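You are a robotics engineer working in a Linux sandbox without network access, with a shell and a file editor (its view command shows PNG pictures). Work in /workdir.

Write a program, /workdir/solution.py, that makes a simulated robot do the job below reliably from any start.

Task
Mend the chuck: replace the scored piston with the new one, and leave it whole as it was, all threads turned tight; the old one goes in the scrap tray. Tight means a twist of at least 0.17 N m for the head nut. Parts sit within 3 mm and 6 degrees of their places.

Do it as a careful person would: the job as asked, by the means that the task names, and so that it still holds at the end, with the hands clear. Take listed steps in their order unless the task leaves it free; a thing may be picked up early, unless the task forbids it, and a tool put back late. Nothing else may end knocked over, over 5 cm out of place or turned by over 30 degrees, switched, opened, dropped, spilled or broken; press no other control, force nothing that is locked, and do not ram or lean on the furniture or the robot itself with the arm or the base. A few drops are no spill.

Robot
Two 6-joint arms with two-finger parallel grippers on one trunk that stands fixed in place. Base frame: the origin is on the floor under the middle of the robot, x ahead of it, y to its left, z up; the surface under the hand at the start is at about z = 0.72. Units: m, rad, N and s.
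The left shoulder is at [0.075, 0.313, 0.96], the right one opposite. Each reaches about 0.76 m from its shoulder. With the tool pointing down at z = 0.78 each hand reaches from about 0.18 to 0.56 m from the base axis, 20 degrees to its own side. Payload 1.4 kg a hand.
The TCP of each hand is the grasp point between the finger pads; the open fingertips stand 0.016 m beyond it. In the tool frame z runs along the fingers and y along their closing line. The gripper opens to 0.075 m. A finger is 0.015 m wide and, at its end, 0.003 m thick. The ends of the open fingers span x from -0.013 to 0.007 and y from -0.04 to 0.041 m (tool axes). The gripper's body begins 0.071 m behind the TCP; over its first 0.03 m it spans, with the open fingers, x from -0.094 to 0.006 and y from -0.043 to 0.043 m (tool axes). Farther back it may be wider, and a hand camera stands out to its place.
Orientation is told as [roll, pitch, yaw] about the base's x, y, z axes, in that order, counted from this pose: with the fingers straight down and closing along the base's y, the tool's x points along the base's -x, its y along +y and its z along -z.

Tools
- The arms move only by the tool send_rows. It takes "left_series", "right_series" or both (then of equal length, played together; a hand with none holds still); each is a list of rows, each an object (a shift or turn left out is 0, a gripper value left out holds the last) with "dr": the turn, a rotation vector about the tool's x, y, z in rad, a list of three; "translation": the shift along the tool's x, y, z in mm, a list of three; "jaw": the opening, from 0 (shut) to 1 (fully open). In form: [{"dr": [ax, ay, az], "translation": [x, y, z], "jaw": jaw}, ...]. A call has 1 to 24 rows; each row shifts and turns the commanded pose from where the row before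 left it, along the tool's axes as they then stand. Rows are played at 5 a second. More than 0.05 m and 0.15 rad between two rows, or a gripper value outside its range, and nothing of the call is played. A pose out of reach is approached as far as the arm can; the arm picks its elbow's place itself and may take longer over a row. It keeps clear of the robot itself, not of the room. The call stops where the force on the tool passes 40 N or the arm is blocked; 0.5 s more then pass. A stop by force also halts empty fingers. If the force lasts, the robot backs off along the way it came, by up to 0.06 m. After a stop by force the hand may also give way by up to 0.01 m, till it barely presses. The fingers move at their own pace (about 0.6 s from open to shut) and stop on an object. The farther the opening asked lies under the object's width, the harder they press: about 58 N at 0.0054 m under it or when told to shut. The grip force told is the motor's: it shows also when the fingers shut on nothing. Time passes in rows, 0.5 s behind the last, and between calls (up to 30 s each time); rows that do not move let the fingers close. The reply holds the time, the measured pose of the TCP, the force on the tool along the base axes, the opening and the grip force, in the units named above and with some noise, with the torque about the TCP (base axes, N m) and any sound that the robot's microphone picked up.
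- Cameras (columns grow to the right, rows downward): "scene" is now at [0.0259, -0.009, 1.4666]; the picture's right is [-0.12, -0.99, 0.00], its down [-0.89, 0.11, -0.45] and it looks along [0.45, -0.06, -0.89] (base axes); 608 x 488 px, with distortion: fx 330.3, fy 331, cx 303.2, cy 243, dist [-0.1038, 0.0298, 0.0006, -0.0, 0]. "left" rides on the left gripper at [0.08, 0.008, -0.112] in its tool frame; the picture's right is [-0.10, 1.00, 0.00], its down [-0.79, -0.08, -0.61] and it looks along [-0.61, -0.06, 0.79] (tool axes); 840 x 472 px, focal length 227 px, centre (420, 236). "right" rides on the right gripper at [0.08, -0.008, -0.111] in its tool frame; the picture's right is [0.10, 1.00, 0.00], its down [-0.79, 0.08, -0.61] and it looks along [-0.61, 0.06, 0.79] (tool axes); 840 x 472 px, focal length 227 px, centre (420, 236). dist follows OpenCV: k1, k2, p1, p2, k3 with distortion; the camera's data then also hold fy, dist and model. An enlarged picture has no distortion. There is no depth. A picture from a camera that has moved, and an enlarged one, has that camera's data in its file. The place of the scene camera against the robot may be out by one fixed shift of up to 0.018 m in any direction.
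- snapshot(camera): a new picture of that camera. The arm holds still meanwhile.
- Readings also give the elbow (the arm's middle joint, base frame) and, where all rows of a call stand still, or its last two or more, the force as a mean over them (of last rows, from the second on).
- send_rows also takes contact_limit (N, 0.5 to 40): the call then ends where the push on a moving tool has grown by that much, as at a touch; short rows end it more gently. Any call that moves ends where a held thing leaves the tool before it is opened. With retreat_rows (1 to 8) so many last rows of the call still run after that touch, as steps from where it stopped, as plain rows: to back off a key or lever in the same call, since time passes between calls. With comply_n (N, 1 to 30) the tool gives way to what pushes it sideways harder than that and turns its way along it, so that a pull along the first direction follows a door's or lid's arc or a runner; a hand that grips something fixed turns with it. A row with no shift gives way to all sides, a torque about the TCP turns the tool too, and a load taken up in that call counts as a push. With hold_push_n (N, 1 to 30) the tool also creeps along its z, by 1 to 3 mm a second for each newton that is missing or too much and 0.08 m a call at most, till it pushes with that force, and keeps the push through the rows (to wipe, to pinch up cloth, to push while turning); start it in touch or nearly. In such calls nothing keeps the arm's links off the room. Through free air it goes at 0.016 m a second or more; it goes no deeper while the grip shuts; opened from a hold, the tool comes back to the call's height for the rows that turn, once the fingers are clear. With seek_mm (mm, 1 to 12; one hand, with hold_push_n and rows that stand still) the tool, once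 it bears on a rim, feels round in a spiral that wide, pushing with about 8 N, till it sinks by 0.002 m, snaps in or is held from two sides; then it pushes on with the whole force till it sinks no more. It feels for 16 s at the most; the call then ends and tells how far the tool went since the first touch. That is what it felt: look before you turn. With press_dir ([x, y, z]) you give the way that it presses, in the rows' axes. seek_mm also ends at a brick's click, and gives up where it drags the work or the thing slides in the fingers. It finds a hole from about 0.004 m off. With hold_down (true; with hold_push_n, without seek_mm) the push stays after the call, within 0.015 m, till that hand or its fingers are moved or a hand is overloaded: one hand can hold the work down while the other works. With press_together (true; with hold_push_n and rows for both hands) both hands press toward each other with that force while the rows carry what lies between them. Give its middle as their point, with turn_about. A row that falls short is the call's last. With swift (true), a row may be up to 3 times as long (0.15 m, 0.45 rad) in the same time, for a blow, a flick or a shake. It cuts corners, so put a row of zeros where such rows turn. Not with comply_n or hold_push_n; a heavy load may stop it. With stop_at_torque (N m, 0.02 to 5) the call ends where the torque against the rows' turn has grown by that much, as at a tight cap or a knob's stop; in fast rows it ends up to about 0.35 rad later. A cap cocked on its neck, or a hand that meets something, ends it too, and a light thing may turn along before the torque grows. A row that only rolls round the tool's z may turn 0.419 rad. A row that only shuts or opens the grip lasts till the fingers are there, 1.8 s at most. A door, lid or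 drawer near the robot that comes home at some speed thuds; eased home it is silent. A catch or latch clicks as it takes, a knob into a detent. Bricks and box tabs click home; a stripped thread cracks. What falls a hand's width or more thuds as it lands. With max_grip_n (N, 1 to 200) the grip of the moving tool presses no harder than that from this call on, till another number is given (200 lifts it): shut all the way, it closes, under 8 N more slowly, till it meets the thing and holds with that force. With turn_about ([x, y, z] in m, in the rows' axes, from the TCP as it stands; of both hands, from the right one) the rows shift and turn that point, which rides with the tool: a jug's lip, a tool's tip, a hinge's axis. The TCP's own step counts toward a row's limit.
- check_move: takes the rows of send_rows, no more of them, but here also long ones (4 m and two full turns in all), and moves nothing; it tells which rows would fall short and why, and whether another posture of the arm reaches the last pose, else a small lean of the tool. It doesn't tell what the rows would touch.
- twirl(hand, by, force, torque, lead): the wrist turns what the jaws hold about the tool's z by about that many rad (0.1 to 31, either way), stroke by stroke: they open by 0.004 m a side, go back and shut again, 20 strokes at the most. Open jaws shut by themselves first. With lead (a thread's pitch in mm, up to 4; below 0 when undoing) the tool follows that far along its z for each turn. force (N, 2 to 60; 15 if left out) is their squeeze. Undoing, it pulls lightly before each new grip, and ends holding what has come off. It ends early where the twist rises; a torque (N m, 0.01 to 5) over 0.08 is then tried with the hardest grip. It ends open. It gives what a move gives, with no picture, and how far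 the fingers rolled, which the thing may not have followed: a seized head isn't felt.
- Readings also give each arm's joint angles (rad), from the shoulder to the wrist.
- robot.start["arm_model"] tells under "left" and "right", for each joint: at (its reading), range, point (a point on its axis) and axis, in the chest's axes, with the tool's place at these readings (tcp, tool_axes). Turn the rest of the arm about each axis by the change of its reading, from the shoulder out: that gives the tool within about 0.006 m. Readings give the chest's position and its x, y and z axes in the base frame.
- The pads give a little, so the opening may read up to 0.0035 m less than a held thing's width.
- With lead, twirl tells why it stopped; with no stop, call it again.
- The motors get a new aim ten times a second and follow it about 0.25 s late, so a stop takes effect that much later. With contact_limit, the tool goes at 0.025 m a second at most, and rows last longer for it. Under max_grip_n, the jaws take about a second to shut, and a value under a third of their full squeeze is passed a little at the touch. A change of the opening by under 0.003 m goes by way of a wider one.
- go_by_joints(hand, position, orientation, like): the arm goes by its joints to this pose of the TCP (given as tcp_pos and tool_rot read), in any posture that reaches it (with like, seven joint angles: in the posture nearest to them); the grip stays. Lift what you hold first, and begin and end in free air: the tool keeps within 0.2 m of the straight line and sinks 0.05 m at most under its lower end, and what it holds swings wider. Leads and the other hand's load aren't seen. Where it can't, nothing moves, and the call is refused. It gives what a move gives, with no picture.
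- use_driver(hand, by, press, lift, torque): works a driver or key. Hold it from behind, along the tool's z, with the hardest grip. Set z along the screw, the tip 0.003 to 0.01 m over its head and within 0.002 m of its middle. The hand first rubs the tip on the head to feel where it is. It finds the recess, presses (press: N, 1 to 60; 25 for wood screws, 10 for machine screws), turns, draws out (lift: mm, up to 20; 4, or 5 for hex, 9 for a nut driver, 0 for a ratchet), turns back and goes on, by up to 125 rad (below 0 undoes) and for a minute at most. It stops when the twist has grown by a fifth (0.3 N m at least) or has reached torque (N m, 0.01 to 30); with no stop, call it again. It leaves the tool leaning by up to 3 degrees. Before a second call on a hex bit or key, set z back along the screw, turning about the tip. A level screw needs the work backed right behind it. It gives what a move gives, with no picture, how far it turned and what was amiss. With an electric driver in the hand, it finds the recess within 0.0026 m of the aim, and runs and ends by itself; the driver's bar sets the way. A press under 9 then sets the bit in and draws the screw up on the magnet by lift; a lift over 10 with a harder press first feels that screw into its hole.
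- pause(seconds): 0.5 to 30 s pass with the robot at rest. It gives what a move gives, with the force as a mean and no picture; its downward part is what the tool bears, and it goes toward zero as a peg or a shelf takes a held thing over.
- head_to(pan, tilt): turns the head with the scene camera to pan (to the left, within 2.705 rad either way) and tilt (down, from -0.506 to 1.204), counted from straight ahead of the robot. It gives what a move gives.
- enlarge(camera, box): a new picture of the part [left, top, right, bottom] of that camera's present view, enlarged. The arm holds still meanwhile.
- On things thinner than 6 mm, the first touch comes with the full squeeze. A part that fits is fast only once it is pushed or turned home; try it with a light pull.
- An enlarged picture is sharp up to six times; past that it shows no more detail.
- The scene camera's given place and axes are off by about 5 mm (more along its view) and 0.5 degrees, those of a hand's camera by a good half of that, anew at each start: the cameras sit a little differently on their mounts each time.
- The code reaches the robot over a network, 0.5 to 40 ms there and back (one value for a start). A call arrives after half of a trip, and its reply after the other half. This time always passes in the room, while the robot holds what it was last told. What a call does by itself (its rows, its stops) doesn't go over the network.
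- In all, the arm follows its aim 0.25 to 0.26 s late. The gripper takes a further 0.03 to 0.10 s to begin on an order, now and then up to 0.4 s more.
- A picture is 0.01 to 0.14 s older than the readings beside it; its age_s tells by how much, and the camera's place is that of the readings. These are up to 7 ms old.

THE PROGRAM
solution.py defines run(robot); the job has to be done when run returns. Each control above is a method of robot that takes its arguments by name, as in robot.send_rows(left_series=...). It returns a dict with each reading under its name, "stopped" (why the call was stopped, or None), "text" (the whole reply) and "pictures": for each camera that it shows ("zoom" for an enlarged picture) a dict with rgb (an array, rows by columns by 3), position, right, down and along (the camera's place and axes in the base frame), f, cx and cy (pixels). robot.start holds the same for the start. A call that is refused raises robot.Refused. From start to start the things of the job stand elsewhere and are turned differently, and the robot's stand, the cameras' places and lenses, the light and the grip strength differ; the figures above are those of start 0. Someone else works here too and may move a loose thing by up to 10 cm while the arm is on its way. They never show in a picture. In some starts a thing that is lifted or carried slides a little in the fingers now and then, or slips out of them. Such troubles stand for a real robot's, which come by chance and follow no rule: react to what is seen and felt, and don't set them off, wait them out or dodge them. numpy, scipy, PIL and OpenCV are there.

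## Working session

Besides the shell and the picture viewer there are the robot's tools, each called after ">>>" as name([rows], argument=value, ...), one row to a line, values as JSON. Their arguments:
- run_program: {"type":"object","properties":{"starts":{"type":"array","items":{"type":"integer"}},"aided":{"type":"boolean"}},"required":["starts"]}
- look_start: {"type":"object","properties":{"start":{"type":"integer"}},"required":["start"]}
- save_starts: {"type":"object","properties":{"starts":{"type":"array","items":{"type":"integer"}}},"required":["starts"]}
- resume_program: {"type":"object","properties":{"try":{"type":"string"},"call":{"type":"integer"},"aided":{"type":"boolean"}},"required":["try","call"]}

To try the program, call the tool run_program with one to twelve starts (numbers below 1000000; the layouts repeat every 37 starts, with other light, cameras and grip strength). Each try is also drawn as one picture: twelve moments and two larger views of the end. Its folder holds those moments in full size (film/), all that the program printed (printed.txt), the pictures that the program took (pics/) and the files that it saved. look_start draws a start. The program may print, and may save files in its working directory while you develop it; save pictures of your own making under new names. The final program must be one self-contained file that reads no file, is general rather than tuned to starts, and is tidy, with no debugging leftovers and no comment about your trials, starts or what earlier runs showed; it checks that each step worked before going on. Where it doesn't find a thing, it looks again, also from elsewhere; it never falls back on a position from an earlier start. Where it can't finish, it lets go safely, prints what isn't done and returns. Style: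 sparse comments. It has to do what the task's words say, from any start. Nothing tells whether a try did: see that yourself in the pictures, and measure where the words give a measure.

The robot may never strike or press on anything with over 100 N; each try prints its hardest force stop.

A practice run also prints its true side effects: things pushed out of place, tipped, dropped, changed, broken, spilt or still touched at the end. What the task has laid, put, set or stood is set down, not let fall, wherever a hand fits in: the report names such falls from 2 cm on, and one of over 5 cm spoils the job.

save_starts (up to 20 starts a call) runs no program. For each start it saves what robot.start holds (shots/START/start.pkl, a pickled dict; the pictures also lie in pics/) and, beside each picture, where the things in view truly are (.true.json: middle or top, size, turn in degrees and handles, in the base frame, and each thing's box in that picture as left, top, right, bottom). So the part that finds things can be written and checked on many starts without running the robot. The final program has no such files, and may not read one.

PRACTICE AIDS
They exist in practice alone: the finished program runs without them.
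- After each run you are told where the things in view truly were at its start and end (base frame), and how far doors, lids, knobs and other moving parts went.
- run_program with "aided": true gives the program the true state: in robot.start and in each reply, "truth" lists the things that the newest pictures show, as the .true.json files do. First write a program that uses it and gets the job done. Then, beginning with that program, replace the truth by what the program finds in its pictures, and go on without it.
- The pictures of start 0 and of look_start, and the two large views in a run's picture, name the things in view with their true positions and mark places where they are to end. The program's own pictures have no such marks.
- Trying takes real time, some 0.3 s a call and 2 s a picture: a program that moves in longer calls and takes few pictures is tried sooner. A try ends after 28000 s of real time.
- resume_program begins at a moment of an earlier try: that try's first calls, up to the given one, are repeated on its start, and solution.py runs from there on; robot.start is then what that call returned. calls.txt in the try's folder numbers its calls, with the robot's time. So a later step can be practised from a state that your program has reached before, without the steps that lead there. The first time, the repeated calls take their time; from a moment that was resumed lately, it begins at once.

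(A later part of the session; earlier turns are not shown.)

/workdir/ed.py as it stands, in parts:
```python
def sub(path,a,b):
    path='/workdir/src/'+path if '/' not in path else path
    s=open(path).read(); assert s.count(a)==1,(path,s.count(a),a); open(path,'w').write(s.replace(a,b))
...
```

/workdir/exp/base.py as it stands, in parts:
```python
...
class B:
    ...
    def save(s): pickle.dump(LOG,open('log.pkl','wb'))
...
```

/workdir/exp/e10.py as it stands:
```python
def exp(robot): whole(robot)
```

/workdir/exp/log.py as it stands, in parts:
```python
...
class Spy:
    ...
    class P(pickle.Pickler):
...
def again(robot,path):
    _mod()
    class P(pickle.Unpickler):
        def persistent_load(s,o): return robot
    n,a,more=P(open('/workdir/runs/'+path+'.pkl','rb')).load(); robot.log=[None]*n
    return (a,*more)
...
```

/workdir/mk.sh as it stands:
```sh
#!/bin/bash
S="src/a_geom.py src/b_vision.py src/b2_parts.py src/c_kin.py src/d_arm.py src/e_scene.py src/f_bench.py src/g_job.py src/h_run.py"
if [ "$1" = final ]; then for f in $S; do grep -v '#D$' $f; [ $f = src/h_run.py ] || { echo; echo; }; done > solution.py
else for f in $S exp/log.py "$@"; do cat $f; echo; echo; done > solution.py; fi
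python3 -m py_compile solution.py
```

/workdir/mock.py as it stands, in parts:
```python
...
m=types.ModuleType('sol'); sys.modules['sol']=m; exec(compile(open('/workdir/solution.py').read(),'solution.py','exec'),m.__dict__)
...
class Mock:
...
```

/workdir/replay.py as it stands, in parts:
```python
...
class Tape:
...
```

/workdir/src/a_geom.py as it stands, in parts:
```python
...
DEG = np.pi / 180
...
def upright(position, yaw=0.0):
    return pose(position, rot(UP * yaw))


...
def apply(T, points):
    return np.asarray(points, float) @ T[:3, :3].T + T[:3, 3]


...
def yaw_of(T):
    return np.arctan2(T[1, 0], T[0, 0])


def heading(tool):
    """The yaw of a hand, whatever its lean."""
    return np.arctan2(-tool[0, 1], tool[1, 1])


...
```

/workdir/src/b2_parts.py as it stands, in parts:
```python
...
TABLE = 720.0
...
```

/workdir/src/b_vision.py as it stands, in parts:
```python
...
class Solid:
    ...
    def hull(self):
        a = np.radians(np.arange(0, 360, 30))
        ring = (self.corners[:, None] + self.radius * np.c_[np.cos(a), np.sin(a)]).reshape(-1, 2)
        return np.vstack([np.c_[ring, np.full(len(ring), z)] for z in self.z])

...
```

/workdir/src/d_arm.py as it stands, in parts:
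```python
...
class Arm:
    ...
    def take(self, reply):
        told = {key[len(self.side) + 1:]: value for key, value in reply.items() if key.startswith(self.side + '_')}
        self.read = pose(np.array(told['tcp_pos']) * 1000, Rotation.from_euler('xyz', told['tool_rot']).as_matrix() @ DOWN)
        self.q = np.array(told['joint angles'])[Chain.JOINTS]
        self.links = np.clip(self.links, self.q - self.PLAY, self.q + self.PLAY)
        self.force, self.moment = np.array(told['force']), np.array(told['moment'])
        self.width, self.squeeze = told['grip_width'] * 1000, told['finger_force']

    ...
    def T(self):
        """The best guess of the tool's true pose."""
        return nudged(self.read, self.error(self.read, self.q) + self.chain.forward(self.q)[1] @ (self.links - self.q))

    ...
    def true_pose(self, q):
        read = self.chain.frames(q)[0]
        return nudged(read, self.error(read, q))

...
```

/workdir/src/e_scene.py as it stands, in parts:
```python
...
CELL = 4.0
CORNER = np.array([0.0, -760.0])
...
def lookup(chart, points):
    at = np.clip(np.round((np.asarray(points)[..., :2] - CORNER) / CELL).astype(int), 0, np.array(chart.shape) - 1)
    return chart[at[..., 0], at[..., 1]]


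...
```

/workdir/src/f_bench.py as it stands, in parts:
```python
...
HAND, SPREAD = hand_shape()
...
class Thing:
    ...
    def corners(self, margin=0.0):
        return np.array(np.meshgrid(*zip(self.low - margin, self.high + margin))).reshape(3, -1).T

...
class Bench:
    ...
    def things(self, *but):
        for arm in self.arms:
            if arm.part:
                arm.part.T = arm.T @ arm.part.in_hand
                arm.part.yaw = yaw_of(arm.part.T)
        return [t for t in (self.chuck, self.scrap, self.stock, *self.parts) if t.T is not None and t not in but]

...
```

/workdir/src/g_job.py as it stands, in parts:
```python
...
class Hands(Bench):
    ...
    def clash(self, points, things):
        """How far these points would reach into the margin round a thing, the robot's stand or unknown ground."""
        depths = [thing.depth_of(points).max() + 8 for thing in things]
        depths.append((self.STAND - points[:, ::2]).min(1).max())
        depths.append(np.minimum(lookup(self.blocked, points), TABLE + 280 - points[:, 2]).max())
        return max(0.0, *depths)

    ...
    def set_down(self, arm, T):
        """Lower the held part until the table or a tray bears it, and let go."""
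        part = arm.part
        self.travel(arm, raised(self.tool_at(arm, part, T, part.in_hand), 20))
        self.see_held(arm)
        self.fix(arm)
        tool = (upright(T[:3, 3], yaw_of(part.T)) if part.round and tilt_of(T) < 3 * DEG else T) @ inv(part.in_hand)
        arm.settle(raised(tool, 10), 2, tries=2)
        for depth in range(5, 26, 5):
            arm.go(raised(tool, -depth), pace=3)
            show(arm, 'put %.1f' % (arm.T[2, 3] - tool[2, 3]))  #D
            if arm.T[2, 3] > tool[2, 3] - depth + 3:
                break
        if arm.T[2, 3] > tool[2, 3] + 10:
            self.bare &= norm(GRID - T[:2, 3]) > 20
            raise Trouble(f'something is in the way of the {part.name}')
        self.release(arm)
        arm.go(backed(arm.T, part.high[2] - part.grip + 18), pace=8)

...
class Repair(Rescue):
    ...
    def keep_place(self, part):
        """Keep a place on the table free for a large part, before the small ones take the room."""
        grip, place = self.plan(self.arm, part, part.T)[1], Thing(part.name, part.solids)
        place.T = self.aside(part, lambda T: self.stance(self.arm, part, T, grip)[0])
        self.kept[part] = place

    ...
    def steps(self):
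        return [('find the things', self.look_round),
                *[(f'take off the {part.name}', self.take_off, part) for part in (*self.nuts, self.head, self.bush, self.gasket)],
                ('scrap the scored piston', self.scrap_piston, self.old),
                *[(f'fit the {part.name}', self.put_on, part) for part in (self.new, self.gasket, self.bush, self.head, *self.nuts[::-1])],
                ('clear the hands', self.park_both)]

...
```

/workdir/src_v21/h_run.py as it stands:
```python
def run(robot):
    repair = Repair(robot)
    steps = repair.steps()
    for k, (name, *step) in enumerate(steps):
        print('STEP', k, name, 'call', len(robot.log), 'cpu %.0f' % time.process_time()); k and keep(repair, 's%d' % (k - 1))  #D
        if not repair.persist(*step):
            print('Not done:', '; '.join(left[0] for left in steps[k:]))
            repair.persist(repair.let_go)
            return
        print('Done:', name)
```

```bash
cd /workdir && cat src/c_kin.py src/d_arm.py; cat mock.py; cat ed.py
```

```text
# ---------------------------------------------------------------- kinematics

class Chain:
    """An arm's six joints, as the robot's own model tells them."""
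    JOINTS = [0, 1, 3, 4, 5, 6]

    def __init__(self, start, side):
        model = start['arm_model'][side]
        chest = pose(np.array(start['chest position']) * 1000)
        self.at, self.range = np.array(model['at'])[self.JOINTS], np.array(model['range'])[self.JOINTS]
        self.points = apply(chest, np.array(model['point'])[self.JOINTS] * 1000)
        axes = np.array(model['axis'])[self.JOINTS]
        self.axes = axes / norm(axes)[:, None]
        tool_axes = Rotation.from_matrix(np.array(model['tool_axes']).T).as_matrix()
        self.tool = chest @ pose(np.array(model['tcp']) * 1000, tool_axes)

    def frames(self, q):
        """The tool's pose, and a point on each joint's axis with its direction."""
        T, points, axes = np.eye(4), [], []
        for p, a, turn in zip(self.points, self.axes, q - self.at):
            points.append(apply(T, p))
            axes.append(T[:3, :3] @ a)
            R = rot(a * turn)
            T = T @ pose(p - R @ p, R)
        return T @ self.tool, np.array(points), np.array(axes)

    def forward(self, q):
        T, points, axes = self.frames(q)
        return T, np.c_[np.cross(axes, T[:3, 3] - points), axes].T

    def solve(self, goal, q):
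        """The joint angles that come nearest to a pose of the tool, and whether they reach it."""
        weight = np.r_[1, 1, 1, 200, 200, 200.0]
        for _ in range(15):
            T, J = self.forward(q)
            miss, J = gap(goal, T) * weight, J * weight[:, None]
            if norm(miss) < 0.05:
                return q, True
            step = np.linalg.solve(J.T @ J + 20 * np.eye(6), J.T @ miss)
            q = np.clip(q + step / max(1, abs(step).max() / 0.5), *self.range.T)
        return q, False

    def guess(self, goal):
        """Joint angles to start solving from: the arm points at the wrist, with the elbow up."""
        wrist = apply(goal, (-44, 0, -170)) - self.points[0]
        bearing = np.arctan2(wrist[1], wrist[0])
        roll = np.clip(wrap(heading(goal) - bearing), *self.range[5])
        return np.array([-bearing, 0.8, 1.2, 1.0, np.pi / 2, roll])

    def room(self, q):
        """How far the joints are from their ends, and the elbow from being stretched."""
        return min((q - self.range[:, 0]).min(), (self.range[:, 1] - q).min(), (q[2] - 0.3) / 3)
# ---------------------------------------------------------------- an arm

MOUNTS = {'left': pose((80.1, 7.85, -111.1), rot(np.radians([-28.45, -31.38, 91.75]))),
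          'right': pose((80.1, -7.85, -111.1), rot(np.radians([-30.57, -27.75, 81.09])))}
OPEN = 75.0


class Trouble(Exception):
    """A step did not work."""


def hand(tip, yaw, lean=0.0):
    """The tool's pose with its fingertips at this point, leaning towards its camera's side."""
    axes = rot(UP * yaw) @ DOWN @ rot((0, -lean, 0))
    return pose(np.array(tip) + UP * 2.5 * abs(np.sin(lean)), axes) @ pose((-6 * np.sin(lean), 0, -TIP))


class Arm:
    """Moves a hand to true poses, learning from its camera how far the motors' readings are out."""
    PLAY = np.radians([0.145, 0, 0, 0, 0.06, 0.02])
    STICK = np.radians([0.07, 0.28, 0.15, 0.11, 0.09, 0.17])
    DRAG = np.radians([0.14, 0.11, 0.11, 0.22, 0.22, 0.04])
    TRIM = np.r_[[8.0] * 3, [1.2 * DEG] * 3]
    STRIDE = np.array([0.1, 0.1, 0.15, 0.2, 0.25, 0.5])
    SPRING = 1000 * np.array([80, 80, 80, 10, 10, 10.0])
    MIDDLE = np.array([0.35, 0.6, 1.5, 1.1, 1.57, 0.0])
    # The joints' offsets and their change with the angle, sag, the base's shift and tilt, the tool's shift and turn.
    DOUBT = np.r_[[0.8 * DEG] * 3, [2.5 * DEG] * 3, [0.4 * DEG] * 6, [0.6 * DEG] * 3, 16, 16, 6, [0.8 * DEG] * 2, [0.5] * 3, [0.1 * DEG] * 3]
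    USUAL = np.r_[[0] * 12, [1.4 * DEG] * 3, [0] * 11]

    def __init__(self, robot, side):
        self.robot, self.side = robot, side
        self.chain, self.mount = Chain(robot.start, side), MOUNTS[side]
        self.lens = robot.start['pictures'][side]
        middle = hand(self.chain.points[0] * (0, 0.5, 0) + (375, 0, 800), 0)
        on_average = self.error_terms(self.chain.solve(middle, self.chain.guess(middle))[0])[:3] / [[7], [7], [2]]
        self.info, self.pull = np.diag(1 / self.DOUBT ** 2) + on_average.T @ on_average, self.USUAL / self.DOUBT ** 2
        self.errors = np.linalg.solve(self.info, self.pull)
        self.links = self.chain.at
        self.fix_at, self.fix_rest = self.chain.tool, np.zeros(6)
        self.take(robot.start)
        self.told_mount = inv(self.read) @ camera_pose(self.lens)
        self.aim, self.trim, self.push = self.read, np.zeros(6), 0.0
        self.part, self.sighted, self.parked = None, False, False

    def take(self, reply):
        told = {key[len(self.side) + 1:]: value for key, value in reply.items() if key.startswith(self.side + '_')}
        self.read = pose(np.array(told['tcp_pos']) * 1000, Rotation.from_euler('xyz', told['tool_rot']).as_matrix() @ DOWN)
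        self.q = np.array(told['joint angles'])[Chain.JOINTS]
        self.links = np.clip(self.links, self.q - self.PLAY, self.q + self.PLAY)
        self.force, self.moment = np.array(told['force']), np.array(told['moment'])
        self.width, self.squeeze = told['grip_width'] * 1000, told['finger_force']

    def error_terms(self, q):
        T, points, axes = self.chain.frames(q)
        J = np.c_[np.cross(axes, T[:3, 3] - points), axes].T
        load = (np.cross(apply(T, (-44, 0, -130)) - points, -UP) * axes).sum(1) / 1000
        base = lever(T[:3, 3] - points[0])[:, :5]
        return np.hstack([J, J * np.sin(q - self.MIDDLE), (J * load)[:, 1:4], base, np.kron(np.eye(2), T[:3, :3])])

    def error(self, read, q):
        away = gap(read, self.fix_at)
        fresh = np.exp(-(norm(away[:3]) / 100) ** 2 - (norm(away[3:]) / 0.8) ** 2)
        return self.error_terms(q) @ self.errors + fresh * self.fix_rest

    @property
    def T(self):
        """The best guess of the tool's true pose."""
        return nudged(self.read, self.error(self.read, self.q) + self.chain.forward(self.q)[1] @ (self.links - self.q))

    def learn(self, true, doubt):
        terms = self.error_terms(self.q)
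        seen = gap(true, self.read) - terms[:, :6] @ (self.links - self.q)
        scatter = np.linalg.inv(stiffness(0.55, 0.1))
        away = gap(self.read, self.fix_at)
        news = np.clip(norm(away[:3]) / 30 + norm(away[3:]) / 0.3, 0.1, 1)
        weight = news * np.linalg.inv(doubt + scatter)
        self.info += terms.T @ weight @ terms
        self.pull += terms.T @ weight @ seen
        self.errors = np.linalg.solve(self.info, self.pull)
        self.fix_at, self.fix_rest = self.read, scatter @ np.linalg.solve(doubt + scatter, seen - terms @ self.errors)

    def doubt(self):
        terms = self.error_terms(self.q)
        return terms @ np.linalg.solve(self.info, terms.T) + np.linalg.inv(stiffness(1.0, 0.25))

    def joints_for(self, goal, q=None):
        """The joint angles at which the tool truly has this pose, or None if it is out of reach."""
        if q is None:
            q = self.chain.solve(goal, self.chain.guess(goal))[0]
        read = goal
        for _ in range(3):
            read = nudged(goal, -self.error(read, q))
            q, reached = self.chain.solve(read, q)
        return q if reached else None

    def room(self, *goals):
        """The least room that the joints have left at these poses; below zero if one is out of reach."""
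        least, q = np.pi, None
        for goal in goals:
            q = self.joints_for(goal, q)
            if q is None:
                return -1.0
            least = min(least, self.chain.room(q))
        return least

    def bearing(self, point):
        return np.arctan2(*(point - self.chain.points[0])[1::-1])

    def play(self, aims, jaw=None, rest=0, **options):
        """Send the aim through these poses, one row each."""
        rows, last = [], self.aim
        for aim in aims:
            step = inv(last) @ aim
            rows.append({'translation': step[:3, 3].tolist(), 'dr': rotvec(step[:3, :3]).tolist()})
            last = aim
        rows += [{'translation': [0, 0, 0]} for _ in range(rest)]
        if jaw is not None:
            rows[0]['jaw'] = float(np.clip(jaw / OPEN, 0, 1))
        for first in range(0, len(rows), 24):
            reply = self.robot.send_rows(**{self.side + '_series': rows[first:first + 24]}, **options)
            self.take(reply)
            if reply['stopped'] or 'out of reach' in reply['text']:
                self.aim, self.trim, self.push = self.read, np.zeros(6), 0.0
                raise Trouble(f"the {self.side} arm stopped: {reply['stopped'] or 'out of reach'}")
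            self.aim = ([self.aim] + aims)[:first + 25][-1]
            if self.part and not self.part.fills(self):
                raise Trouble(f'the {self.part.name} has slipped')

    def steady(self):
        """Wait for the arm to stop swinging."""
        for _ in range(6):
            before = self.read
            self.play([], rest=1)
            if norm(gap(self.read, before)[:3]) < 0.5:
                break

    def steer(self, path, push=0.0, lead=1.0, **options):
        """Lead the joints along a path, aiming ahead of each by what friction, load and a push hold back."""
        aims, run = [self.aim], np.zeros(6)
        for last, q, down in zip(path, path[1:], np.linspace(self.push, push, len(path))[1:]):
            run = np.where(run * (q - last) < 0, np.clip(run, -0.05 * DEG, 0.05 * DEG), run) + q - last
            ahead = lead * ((self.STICK + self.PLAY) * np.clip(run / (0.05 * DEG), -1, 1) + self.DRAG * np.tanh(run / (1.5 * DEG)))
            ahead += self.chain.forward(q)[1][2] * ((self.part.weight if self.part else 0) - down) / self.SPRING
            aims += between(aims[-1], nudged(self.chain.frames(q + ahead)[0], self.trim), 48, 0.44 if options.get('swift') else 0.148)
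        self.push = push
        self.play(aims[1:], **options)
        if self.q[2] < 45 * DEG:
            self.steady()

    def line(self, goals, pace, spin=0.13, start=None):
        """The joints' path along straight lines through these true poses."""
        poses = [self.T if start is None else start]
        for goal in goals:
            poses += between(poses[-1], goal, pace, spin)
        path = [self.chain.solve(self.read, self.q)[0] + self.links - self.q if start is None else self.posture(start)]
        for A, B in zip(poses, poses[1:]):
            q = self.posture(B, path[-1])
            n = int(max(abs(q - path[-1]) / self.STRIDE)) + 1
            path += [self.posture(nudged(A, gap(B, A) * k / n), q) for k in range(1, n)] + [q]
        return path

    def posture(self, goal, q=None):
        q = self.joints_for(goal, q)
        if q is None:
            raise Trouble(f'the {self.side} hand does not reach its goal')
        return q

    def go(self, *goals, pace=10.0, spin=0.13, **options):
        self.steer(self.line(goals, pace, spin), **options)

    def arc(self, a, b, pace=30.0):
        """The joints' shortest path from one posture to another."""
        step = gap(self.chain.frames(b)[0], self.chain.frames(a)[0])
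        n = int(max(norm(step[:3]) / pace, norm(step[3:]) / 0.12, abs(b - a).max() / 0.14)) + 1
        return list(np.linspace(a, b, n + 1))

    def true_pose(self, q):
        read = self.chain.frames(q)[0]
        return nudged(read, self.error(read, q))

    def settle(self, goal, within=0.6, tries=8, pace=10.0):
        """In free air, work against friction and load until the tool rests at the goal."""
        trim, lead, before = self.trim, 1.0, np.zeros(6)
        for k in range(tries + 1):
            miss = drift = gap(self.T, goal)
            if miss[:3] @ before[:3] < -0.6 * before[:3] @ before[:3]:
                lead, drift = 0.65 * lead, (miss + before) / 2
            if k:
                size = np.r_[drift[:3] / 3, drift[3:] / (0.8 * DEG)] ** 2
                step = np.clip(drift * (0.15 + 0.7 * size / (1 + size)), -self.TRIM / 2, self.TRIM / 2)
                self.trim, before = np.clip(self.trim - step, -self.TRIM, self.TRIM), miss
            limit = within * (1 + k / tries)
            if norm(miss[:2]) < limit and abs(miss[2]) < 0.5 + limit and norm(miss[3:]) < 1.5 * limit * DEG:
                return
            if k > 4 and norm(drift[:3]) > 5:
                show(self, 'BLOCKED %s' % (miss / U))  #D
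                self.trim = trim
                raise Trouble(f'something is in the way of the {self.side} hand')
            if k < tries:
                self.go(goal, pace=pace, lead=lead)
        print('  unsettled', len(self.robot.log), miss / U)  #D

    def jaws(self, width, **options):
        self.play([], jaw=width, rest=1, **options)

    def still_picture(self, box):
        """An enlarged picture, taken anew if the arm has swayed since it was last read."""
        for _ in range(4):
            picture = self.robot.enlarge(camera=self.side, box=box)['pictures']['zoom']
            sway = gap(camera_pose(picture) @ inv(self.told_mount), self.read)
            self.told_mount = inv(self.read) @ camera_pose(picture)
            if norm(sway[:3]) < 1.6:
                break
            print('  sway', sway / U)  #D
            self.steady()
        return picture

    def look(self, points, margin=6):
        """An enlarged picture of these points from the hand's camera, or None if they are out of its view."""
        p = apply(inv(self.T @ self.mount), points)
        pixels = p[:, :2] / np.maximum(p[:, 2:], 10) * self.lens['f'] + (self.lens['cx'], self.lens['cy'])
        low, high = np.maximum(pixels.min(0) - margin, 0), np.minimum(pixels.max(0) + margin, self.lens['rgb'].shape[1::-1])
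        if np.any(high - low < 12):
            return None
        shot = Shot(self.still_picture([int(v) for v in (*low, *high)]), self.mount)
        shot.width = self.width
        finger = np.vstack([(-45, 0, -50), FINGER, (7, 25, -75), (-45, 0, -75)]) + (0, self.width / 2, 0)
        palm = np.array([(-45, -75, -18), (-45, 75, -18), (10, 75, -160), (10, -75, -160)])
        for outline in (finger, finger * (1, -1, 1), palm):
            cv2.fillPoly(shot.hidden, [shot.project(outline).astype(np.int32)], 1)
        shot.hidden = cv2.dilate(shot.hidden, np.ones((9, 9), np.uint8))
        shot.T = self.T @ self.mount
        return shot

    def find_mount(self):
        """Measure where the camera sits from the fingers that it sees."""
        shots = []
        for width in (20, OPEN):
            self.jaws(width)
            shot = self.look(apply(self.T, [(6, y, z) for y in (-48, 48) for z in (22, -40)]))
            shot.T, shot.hidden = self.mount, shot.hidden * 0
            shots.append(shot)
        fit = Fit(shots, FINGER, np.eye(4), stiffness(4, 0.3), search=9, slack=3, trace=FingerOutline)
        print('mount', fit.score, gap(fit.T, np.eye(4)) / U)  #D
        if fit.score > 0.5:
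            self.mount = inv(fit.T) @ self.mount
        return fit.score > 0.5
"""Kinematic stand-in with stubbed hand vision: catches crashes and planning failures."""
from replay import *
import time
m=types.ModuleType('sol'); sys.modules['sol']=m; exec(compile(open('/workdir/solution.py').read(),'solution.py','exec'),m.__dict__)
globals().update({k:v for k,v in m.__dict__.items() if not k.startswith('__') and k not in('run',)})
m.Arm.STICK=m.Arm.PLAY=m.Arm.DRAG=np.zeros(6); m.Arm.SPRING=m.Arm.SPRING*3
class Mock:
    Refused=Tape.Refused
    def __init__(s,j,last):
        s.j=j; s.last=dict(last); s.start=j.robot.start; s.t=0; s.aim={a.side:a.aim for a in j.arms}; s.w={a.side:75. for a in j.arms}; s.q={a.side:a.q for a in j.arms}; s.turn={n:0. for n in j.nuts}; s.grab=None
    def send_rows(s,**k):
        for a in s.j.arms:
            rows=k.get(a.side+'_series')
            if not rows: continue
            assert len(rows)<=24
            for r in rows:
                f=3 if k.get('swift') else 1; assert norm(np.array(r['translation'],float))<=50*f and norm(np.array(r.get('dr',[0,0,0]),float))<=.15*f
                old=s.aim[a.side]; T=s.aim[a.side]=old@pose(r['translation'],rot(r.get('dr',[0,0,0]))); s.t+=.2
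                s.q[a.side],ok=a.chain.solve(T,s.q[a.side])
                if not ok: print('MOCK out of reach')
                tip=apply(nudged(T,a.error(T,s.q[a.side])),UP*TIP)
                if s.grab: s.turn[s.grab]=max(s.turn[s.grab]+wrap(heading(T)-heading(old)),-9 if s.hard else min(0,s.turn[s.grab]))
                if 'jaw' in r:
                    s.grab=None; s.w[a.side]=r['jaw']*75; s.hard=k.get('max_grip_n',200)>50
                    if r['jaw']==0:
                        p=min((p for p in s.j.parts if p.T is not None),key=lambda p:norm(apply(p.T,UP*p.grip)-tip)+30*(p.seated and p not in s.j.nuts and p is not s.j.stack()[1])); s.w[a.side]=p.span-1.3
                        if p in s.j.nuts and p.seated: s.grab=p
            s.t+=.5; T=s.aim[a.side]; true=nudged(T,a.error(T,s.q[a.side])); mz=.1
            if a.part:
                P=true@a.part.in_hand; z=s.j.floor_at(P[:3,3])[2]
                if s.j.chuck.covers(P[:3,3]): z=TABLE+a.part.seat[2]+5*(a.part in s.j.nuts)
                if a.part in s.j.nuts and P[2,3]<z and z>800 and not s.grab: s.grab=a.part; s.turn[a.part]=38
                T=raised(T,max(0,z-P[2,3]))
            if s.grab and s.turn[s.grab]<37.9: T=raised(T,min(0,TABLE+108-apply(true,UP*TIP)[2])); mz+=max(0,-s.turn[s.grab])*.7+.1*(s.turn[s.grab]<0)
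            s.last.update({a.side+'_tcp_pos':T[:3,3]/1000,a.side+'_tool_rot':Rotation.from_matrix(T[:3,:3]@DOWN).as_euler('xyz'),a.side+'_joint angles':np.insert(a.chain.solve(T,s.q[a.side])[0],2,0),a.side+'_grip_width':s.w[a.side]/1000,a.side+'_moment':[0,0,mz]})
        return dict(s.last,stopped=None,text='',t=s.t)
def go(run):
    t=Tape(run); spy=m.Spy(t); j=m.Repair(spy)
    old=m.again(spy,run+'/s0')[0]; spy.log=[]
    for a in j.arms: a.take(t.tape[1][3]); a.aim=a.read; a.parked=True
    for n in('survey','bare','blocked'): setattr(j,n,getattr(old,n))
    for a,b in zip([j.chuck,j.scrap,j.stock,*j.parts],[old.chuck,old.scrap,old.stock,*old.parts]): a.T=b.T
    j.arm=j.arms[old.arms.index(old.arm)]; j.keep_place(j.gasket); j.keep_place(j.head)
    spy.r=Mock(j,t.tape[1][3])
    for n in('fix','see','see_held','see_on_chuck'): setattr(j,n,lambda *a:True)
    for a in j.arms: a.find_mount=lambda:True
    for k,s in enumerate(j.steps()[1:]): print("STEP",k,s[0],spy.r.t,time.process_time()); assert j.persist(*s[1:])
    print('DONE',run,spy.r.t)
if __name__=='__main__': go(sys.argv[1])
def sub(path,a,b):
    path='/workdir/src/'+path if '/' not in path else path
    s=open(path).read(); assert s.count(a)==1,(path,s.count(a),a); open(path,'w').write(s.replace(a,b))
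def method(path,name,new):
    """replace a def (method or function) by new text"""
    import re
    path='/workdir/src/'+path if '/' not in path else path
    L=open(path).read().split('\n'); k=[i for i,l in enumerate(L) if re.match(r'\s*def '+name+r'\(',l)]; assert len(k)==1,(name,k); k=k[0]
    ind=len(L[k])-len(L[k].lstrip()); e=k+1
    while e<len(L) and (not L[e].strip() or len(L[e])-len(L[e].lstrip())>ind): e+=1
    while not L[e-1].strip(): e-=1
    new=new.strip('\n').split('\n') if new.strip() else []
    if not new: e+=1
    open(path,'w').write('\n'.join(L[:k]+new+L[e:]))
```

```bash
cd /workdir && grep -n -B12 -A8 "Trouble" /tmp/mock3.txt | head -80; echo ======; grep -n -B6 -A3 "clash 1[0-9][0-9]" /tmp/mock11.txt | head -60; cat replay.py; ls runs | tail -30
```

```text
29-  undone 0.00 rise 0.1
30-  undone 0.63 rise 0.1
31-  undone 1.27 rise 0.1
32-  undone 1.90 rise 0.1
33-  undone 2.53 rise 0.1
34-  undone 3.17 rise 0.1
35-  undone 3.80 rise 0.1
36-  undone 4.43 rise 0.1
37-  undone 5.07 rise 0.1
38-  undone 5.70 rise 10.0
39-  spot head nut [116.78 -36.43   0.  ] 4.8
40-  travel left [448. 120. 761.] level 810.0 clash 5 31
41:Trouble: the left hand does not reach its goal.
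42-TROUBLE 99
43-   TRUTH [('new piston', [0.362, -0.28, 0.746], -108.0, 0), ('head gasket', [0.485, 0.228, 0.788], -90.0, 0), ('jaw head', [0.485, 0.228, 0.808], -90.0, 0), ('head nut', [0.485, 0.273, 0.826], -90.0, 0), ('head nut', [0.485, 0.183, 0.826], -90.0, 0), ('scrap tray', None, 145.0, None), ('blue piston tray', [0.394, -0.267, 0.725], -118.0, 0)]
44-  spot head nut [116.78 -36.43   0.  ] 4.8
45-  travel left [448. 120. 761.] level 720.0 clash 0 4
46-103 put -0.0 T [448.1 120.  740.9] aim-read [ 0.   0.  -4.7  0.   0.   0. ] F [ 0.9 -1.2  0.2] M [0.  0.  0.1] w 23.2 0
47-STEP 2 take off the jaw head 204.99999999999784 6.179530831
48-  travel left [484. 237. 849.] level 840.0 clash 0 12
49-  spot jaw head [  68.42 -116.22    0.  ] 4.9
======
1-  spot gasket [137.42 -11.28   0.  ] 3.4
2-  spot jaw head [  68.97 -124.08    0.  ] 5.0
3-STEP 0 take off the head nut 0 1.089613806
4-  travel right [ 303. -550.  886.] level 900.0 clash 3 15
5:  travel right [ 484. -119.  911.] level 1000.0 clash 185 28
6-  travel right [ 486. -118.  886.] level 720.0 clash 0 10
7-  travel right [ 486. -118.  886.] level 720.0 clash 0 17
8-  travel right [ 481. -121.  877.] level 720.0 clash 0 11
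--
29-  undone 5.87 rise 11.8
30-  spot head nut [103.99  90.71   0.  ] 6.1
31-  travel right [ 492. -248.  760.] level 810.0 clash 0 21
32-116 put -0.0 T [ 496.3 -251.9  739.8] aim-read [ 0.  -0.  -4.7  0.   0.   0. ] F [ 0.5  0.4 -0.2] M [0.  0.  0.1] w 23.2 0
33-STEP 1 take off the head nut 171.69999999999916 5.761552205
34-SWEEP [  0.  -87.1  86.9]
35:  travel right [ 473. -142.  865.] level 1000.0 clash 140 32
36-  undone 0.00 rise 0.1
37-  undone 0.48 rise 0.1
38-  undone 0.97 rise 0.1
"""Replays a run's own solution.py against its logged replies."""
import sys,os,types,pickle,glob,json,io,contextlib
import numpy as np
from PIL import Image
class End(BaseException): pass
class Tape:
    class Refused(Exception): pass
    def __init__(s,run,until=None):
        s.run=run='/workdir/runs/'+run; s.tape=pickle.load(open(run+'/log.pkl','rb')); s.n=0; s.until=until or len(s.tape)
        f=run+'/start.pkl'
        s.start=pickle.load(open(f if os.path.exists(f) else '/workdir/shots/%s/start.pkl'%run.split('start')[-1],'rb'))
        s.pics=dict(zip([l[0] for l in s.tape if l[1]=='enlarge'],sorted(glob.glob(run+'/pics/*_zoom.png'),key=lambda f:int(f.split('/')[-1].split('_')[0]))))
    def __getattr__(s,name):
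        def f(**k):
            if s.n>=s.until: raise End()
            l=s.tape[s.n]; s.n+=1
            if l[1]!=name: print('DIVERGED',l[0],l[1],name,file=sys.stderr); raise End()
            r=dict(l[3])
            if name=='enlarge':
                p=json.load(open(s.pics[l[0]][:-4]+'.json')); p['rgb']=np.array(Image.open(s.pics[l[0]]).convert('RGB')); r['pictures']={'zoom':p}
            return r
        return f
def module(run):
    m=types.ModuleType('sol'); sys.modules['sol']=m
    exec(compile(open('/workdir/runs/'+run+'/solution.py').read(),'solution.py','exec'),m.__dict__)
    m.keep=lambda *a:None
    return m
def play(m,run,until=None):
    t=Tape(run,until); s=m.Spy(t); jobs=[]; init=m.Bench.__init__
    def hook(j,r): jobs.append(j); init(j,r)
    m.Bench.__init__=hook; out=io.StringIO()
    with contextlib.redirect_stdout(out):
        try: m.exp(s)
        except End: pass
        except m.Trouble: pass
    m.Bench.__init__=init
    return jobs[0],out.getvalue()
017_start4
017_start43
017_start5
017_start8
018_start6
019_start8
020_start1
020_start12
020_start13
020_start16
020_start23
020_start25
020_start29
020_start30
020_start34
020_start35
020_start6
020_start8
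021_start100
021_start101
021_start102
021_start76
021_start81
021_start84
021_start88
021_start89
021_start91
021_start95
021_start96
021_start98
```

```bash
cd /workdir && cat > t30.py <<'E'
from mock import *
import traceback
def setup(run):
    t=Tape(run); spy=m.Spy(t); j=m.Repair(spy)
    old=m.again(spy,run+'/s0')[0]; spy.log=[]
    for a in j.arms: a.take(t.tape[1][3]); a.aim=a.read; a.parked=True
    for n in('survey','bare','blocked'): setattr(j,n,getattr(old,n))
    for a,b in zip([j.chuck,j.scrap,j.stock,*j.parts],[old.chuck,old.scrap,old.stock,*old.parts]): a.T=b.T
    j.arm=j.arms[old.arms.index(old.arm)]; j.keep_place(j.gasket); j.keep_place(j.head)
    spy.r=Mock(j,t.tape[1][3])
    for n in('fix','see','see_held','see_on_chuck'): setattr(j,n,lambda *a:True)
    for a in j.arms: a.find_mount=lambda:True
    return j
if __name__=='__main__':
    j=setup('017_start3')
    try:
        with contextlib.redirect_stdout(io.StringIO()):
            for s in j.steps()[1:3]: s[1](*s[2:])
    except m.Trouble: 
        traceback.print_exc(); a=j.arm; print(np.degrees(a.q), a.T, a.part.T, a.part.in_hand)
E
python3 t30.py 2>&1 | tail -40
```

```text
Traceback (most recent call last):
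  File "/workdir/t30.py", line 18, in <module>
    for s in j.steps()[1:3]: s[1](*s[2:])
                             ~~~~^^^^^^^^
  File "solution.py", line 1837, in take_off
    self.put(self.arm, self.aside(part, lambda T: self.stance(self.arm, part, T, part.in_hand)[0]))
    ~~~~~~~~^^^^^^^^^^^^^^^^^^^^^^^^^^^^^^^^^^^^^^^^^^^^^^^^^^^^^^^^^^^^^^^^^^^^^^^^^^^^^^^^^^^^^^^
  File "solution.py", line 1458, in put
    self.set_down(arm, T)
    ~~~~~~~~~~~~~^^^^^^^^
  File "solution.py", line 1444, in set_down
    arm.settle(raised(tool, 10), 2, tries=2)
    ~~~~~~~~~~^^^^^^^^^^^^^^^^^^^^^^^^^^^^^^
  File "solution.py", line 725, in settle
    self.go(goal, pace=pace, lead=lead)
    ~~~~~~~^^^^^^^^^^^^^^^^^^^^^^^^^^^^
  File "solution.py", line 694, in go
    self.steer(self.line(goals, pace, spin), **options)
               ~~~~~~~~~^^^^^^^^^^^^^^^^^^^
  File "solution.py", line 682, in line
    q = self.posture(B, path[-1])
  File "solution.py", line 690, in posture
    raise Trouble(f'the {self.side} hand does not reach its goal')
sol.Trouble: the left hand does not reach its goal
  spot gasket [-91.5 -99.5   0. ] 4.3
  spot jaw head [  68.5  -100.22    0.  ] 4.3
[ 28.43  54.3   75.54  49.63  90.06 -36.47] [[ -0.42   0.91   0.   448.13]
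 [  0.91   0.42  -0.   119.97]
 [ -0.     0.    -1.   761.26]
 [  0.     0.     0.     1.  ]] [[ -0.17  -0.99   0.   484.08]
 [  0.99  -0.17   0.   191.93]
 [ -0.     0.     1.   842.  ]
 [  0.     0.     0.     1.  ]] [[-1.   -0.   -0.    0.02]
 [ 0.    1.   -0.    0.  ]
 [ 0.   -0.   -1.   20.95]
 [ 0.    0.    0.    1.  ]]
```

```bash
cd /workdir && python3 - <<'E'
exec(open('ed.py').read())
sub('g_job.py',"upright(T[:3, 3], yaw_of(part.T)) if part.round and","upright(T[:3, 3], yaw_of(arm.T @ part.in_hand)) if part.round and")
E
./mk.sh exp/e10.py; cat > t31.py <<'E'
from t30 import *
j=setup('017_start11')
img=np.dstack([j.bare*255,np.clip(j.blocked*8,0,255),j.survey.top*120]).astype(np.uint8)
for t in j.things():
    p=((apply(t.T,t.corners())[:,:2]-CORNER)/CELL).astype(np.int32)[:,::-1]
    cv2.polylines(img,[cv2.convexHull(np.ascontiguousarray(p))],True,(255,255,255))
a=Image.fromarray(img[::-1,::-1]).resize((760,480)); b=Image.fromarray(j.survey.shot.rgb).resize((600,480))
c=Image.new('RGB',(1360,480)); c.paste(a,(0,0)); c.paste(b,(760,0)); c.save('/tmp/m.png')
E
python3 t31.py; grep -h "clash [0-9][0-9]" runs/021_*/out.txt | wc -l;  grep -h "clash" runs/021_*/out.txt | wc -l; grep "clash [0-9][0-9]" runs/021_*/out.txt | head -30
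```

```text
  spot gasket [137.42 -11.28   0.  ] 3.4
  spot jaw head [  68.97 -124.08    0.  ] 5.0
0
429
```

View /tmp/m.png

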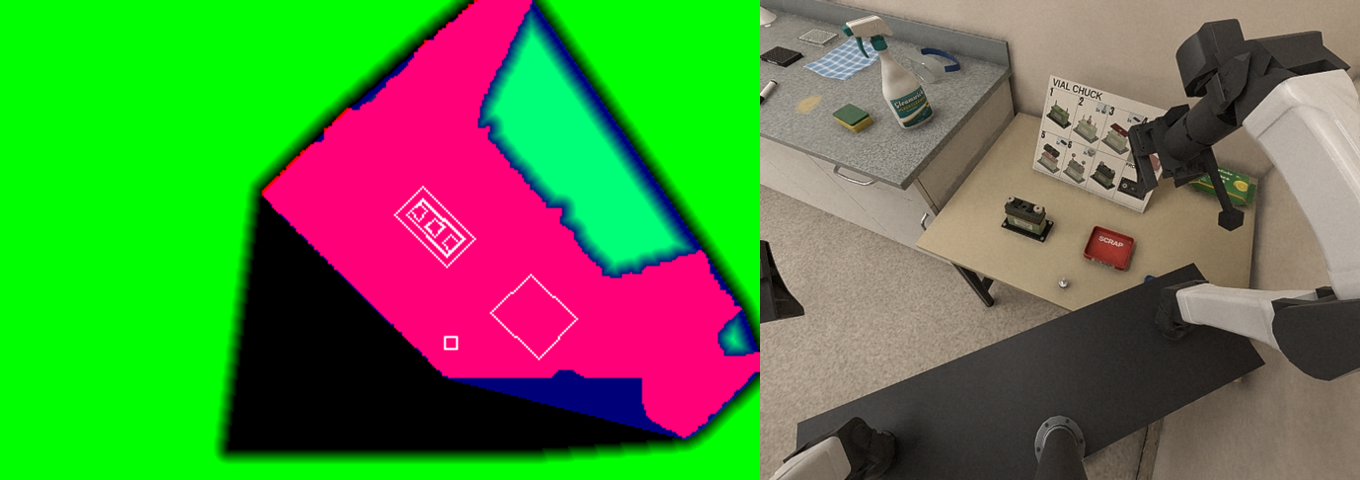

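```bash
cd /workdir && grep -h "clash" runs/017_start11/out.txt runs/020_start1/out.txt runs/017_start19/out.txt| awk '$(NF-1)>5' | head; cat > t31.py <<'E'
from t30 import *
j=setup('017_start11')
def mishap(j,arm,path):
    load = apply(arm.part.in_hand, arm.part.hull[::3]) if arm.part else np.zeros((0, 3))
    shape = np.vstack([HAND + SPREAD * arm.width, load])
    for q in path:
        T=arm.true_pose(q); P=apply(T,shape); d=np.minimum(lookup(j.blocked, P), TABLE + 280 - P[:, 2])
        if j.clash(P,j.things(arm.part))>8.5: print('    ',T[:3,3],heading(T)/DEG,j.clash(P,j.things(arm.part)),d.max(),shape[d.argmax()],P[d.argmax()])
m.mishap=mishap
for s in j.steps()[1:3]: s[1](*s[2:])
E
python3 t31.py | grep -v undone
```

```text
  travel right [ 483. -119.  912.] level 900.0 clash 530 20
  spot gasket [137.42 -11.28   0.  ] 3.4
  spot jaw head [  68.97 -124.08    0.  ] 5.0
  travel right [ 303. -550.  886.] level 900.0 clash 3 15
  travel right [ 484. -119.  911.] level 1000.0 clash 185 28
     [ 393.28 -481.31  995.44] -28.560358700523828 8.787599563598633 8.787599563598633 [-11.    41.25   9.  ] [ 423.06 -450.55  987.04]
     [ 430.57 -434.41  993.71] -19.9520155376651 21.931349248378638 21.931349248378638 [ -4.  -37.5  16. ] [ 422.71 -471.45  978.07]
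     [ 446.59 -408.17  992.74] -15.647477403131223 17.575199127197266 17.575199127197266 [ -4. -40.  16.] [ 441.05 -448.16  977.17]
     [ 460.61 -380.25  991.69] -11.342689751741279 16.11071442227467 16.11071442227467 [-11.   -41.25   9.  ] [ 464.15 -423.03  983.89]
  travel right [ 486. -118.  886.] level 720.0 clash 0 10
  travel right [ 486. -118.  886.] level 720.0 clash 0 17
  travel right [ 481. -121.  877.] level 720.0 clash 0 11
  travel right [ 431. -145.  877.] level 780.0 clash 0 13
  travel right [ 482. -118.  897.] level 780.0 clash 0 15
SWEEP [ 22.   -41.04  90.96]
  travel right [533. -76. 866.] level 780.0 clash 0 10
  spot head nut [103.99  90.71   0.  ] 6.1
  travel right [ 492. -248.  760.] level 810.0 clash 0 21
116 put -0.0 T [ 492.5 -248.4  739.8] aim-read [ 0.  -0.  -4.6 -0.   0.   0. ] F [ 0.5  0.4 -0.2] M [0.  0.  0.1] w 23.2 0
SWEEP [  0.  -87.1  86.9]
  travel right [ 473. -142.  865.] level 840.0 clash 0 21
  spot head nut [47.36 79.68  0.  ] 8.1
  travel right [ 528. -200.  761.] level 840.0 clash 0 22
179 put -0.0 T [ 528.1 -200.   740.9] aim-read [ 0.   0.  -4.7 -0.   0.   0. ] F [ 0.5  0.4 -0.2] M [0.  0.  0.1] w 23.2 0
```

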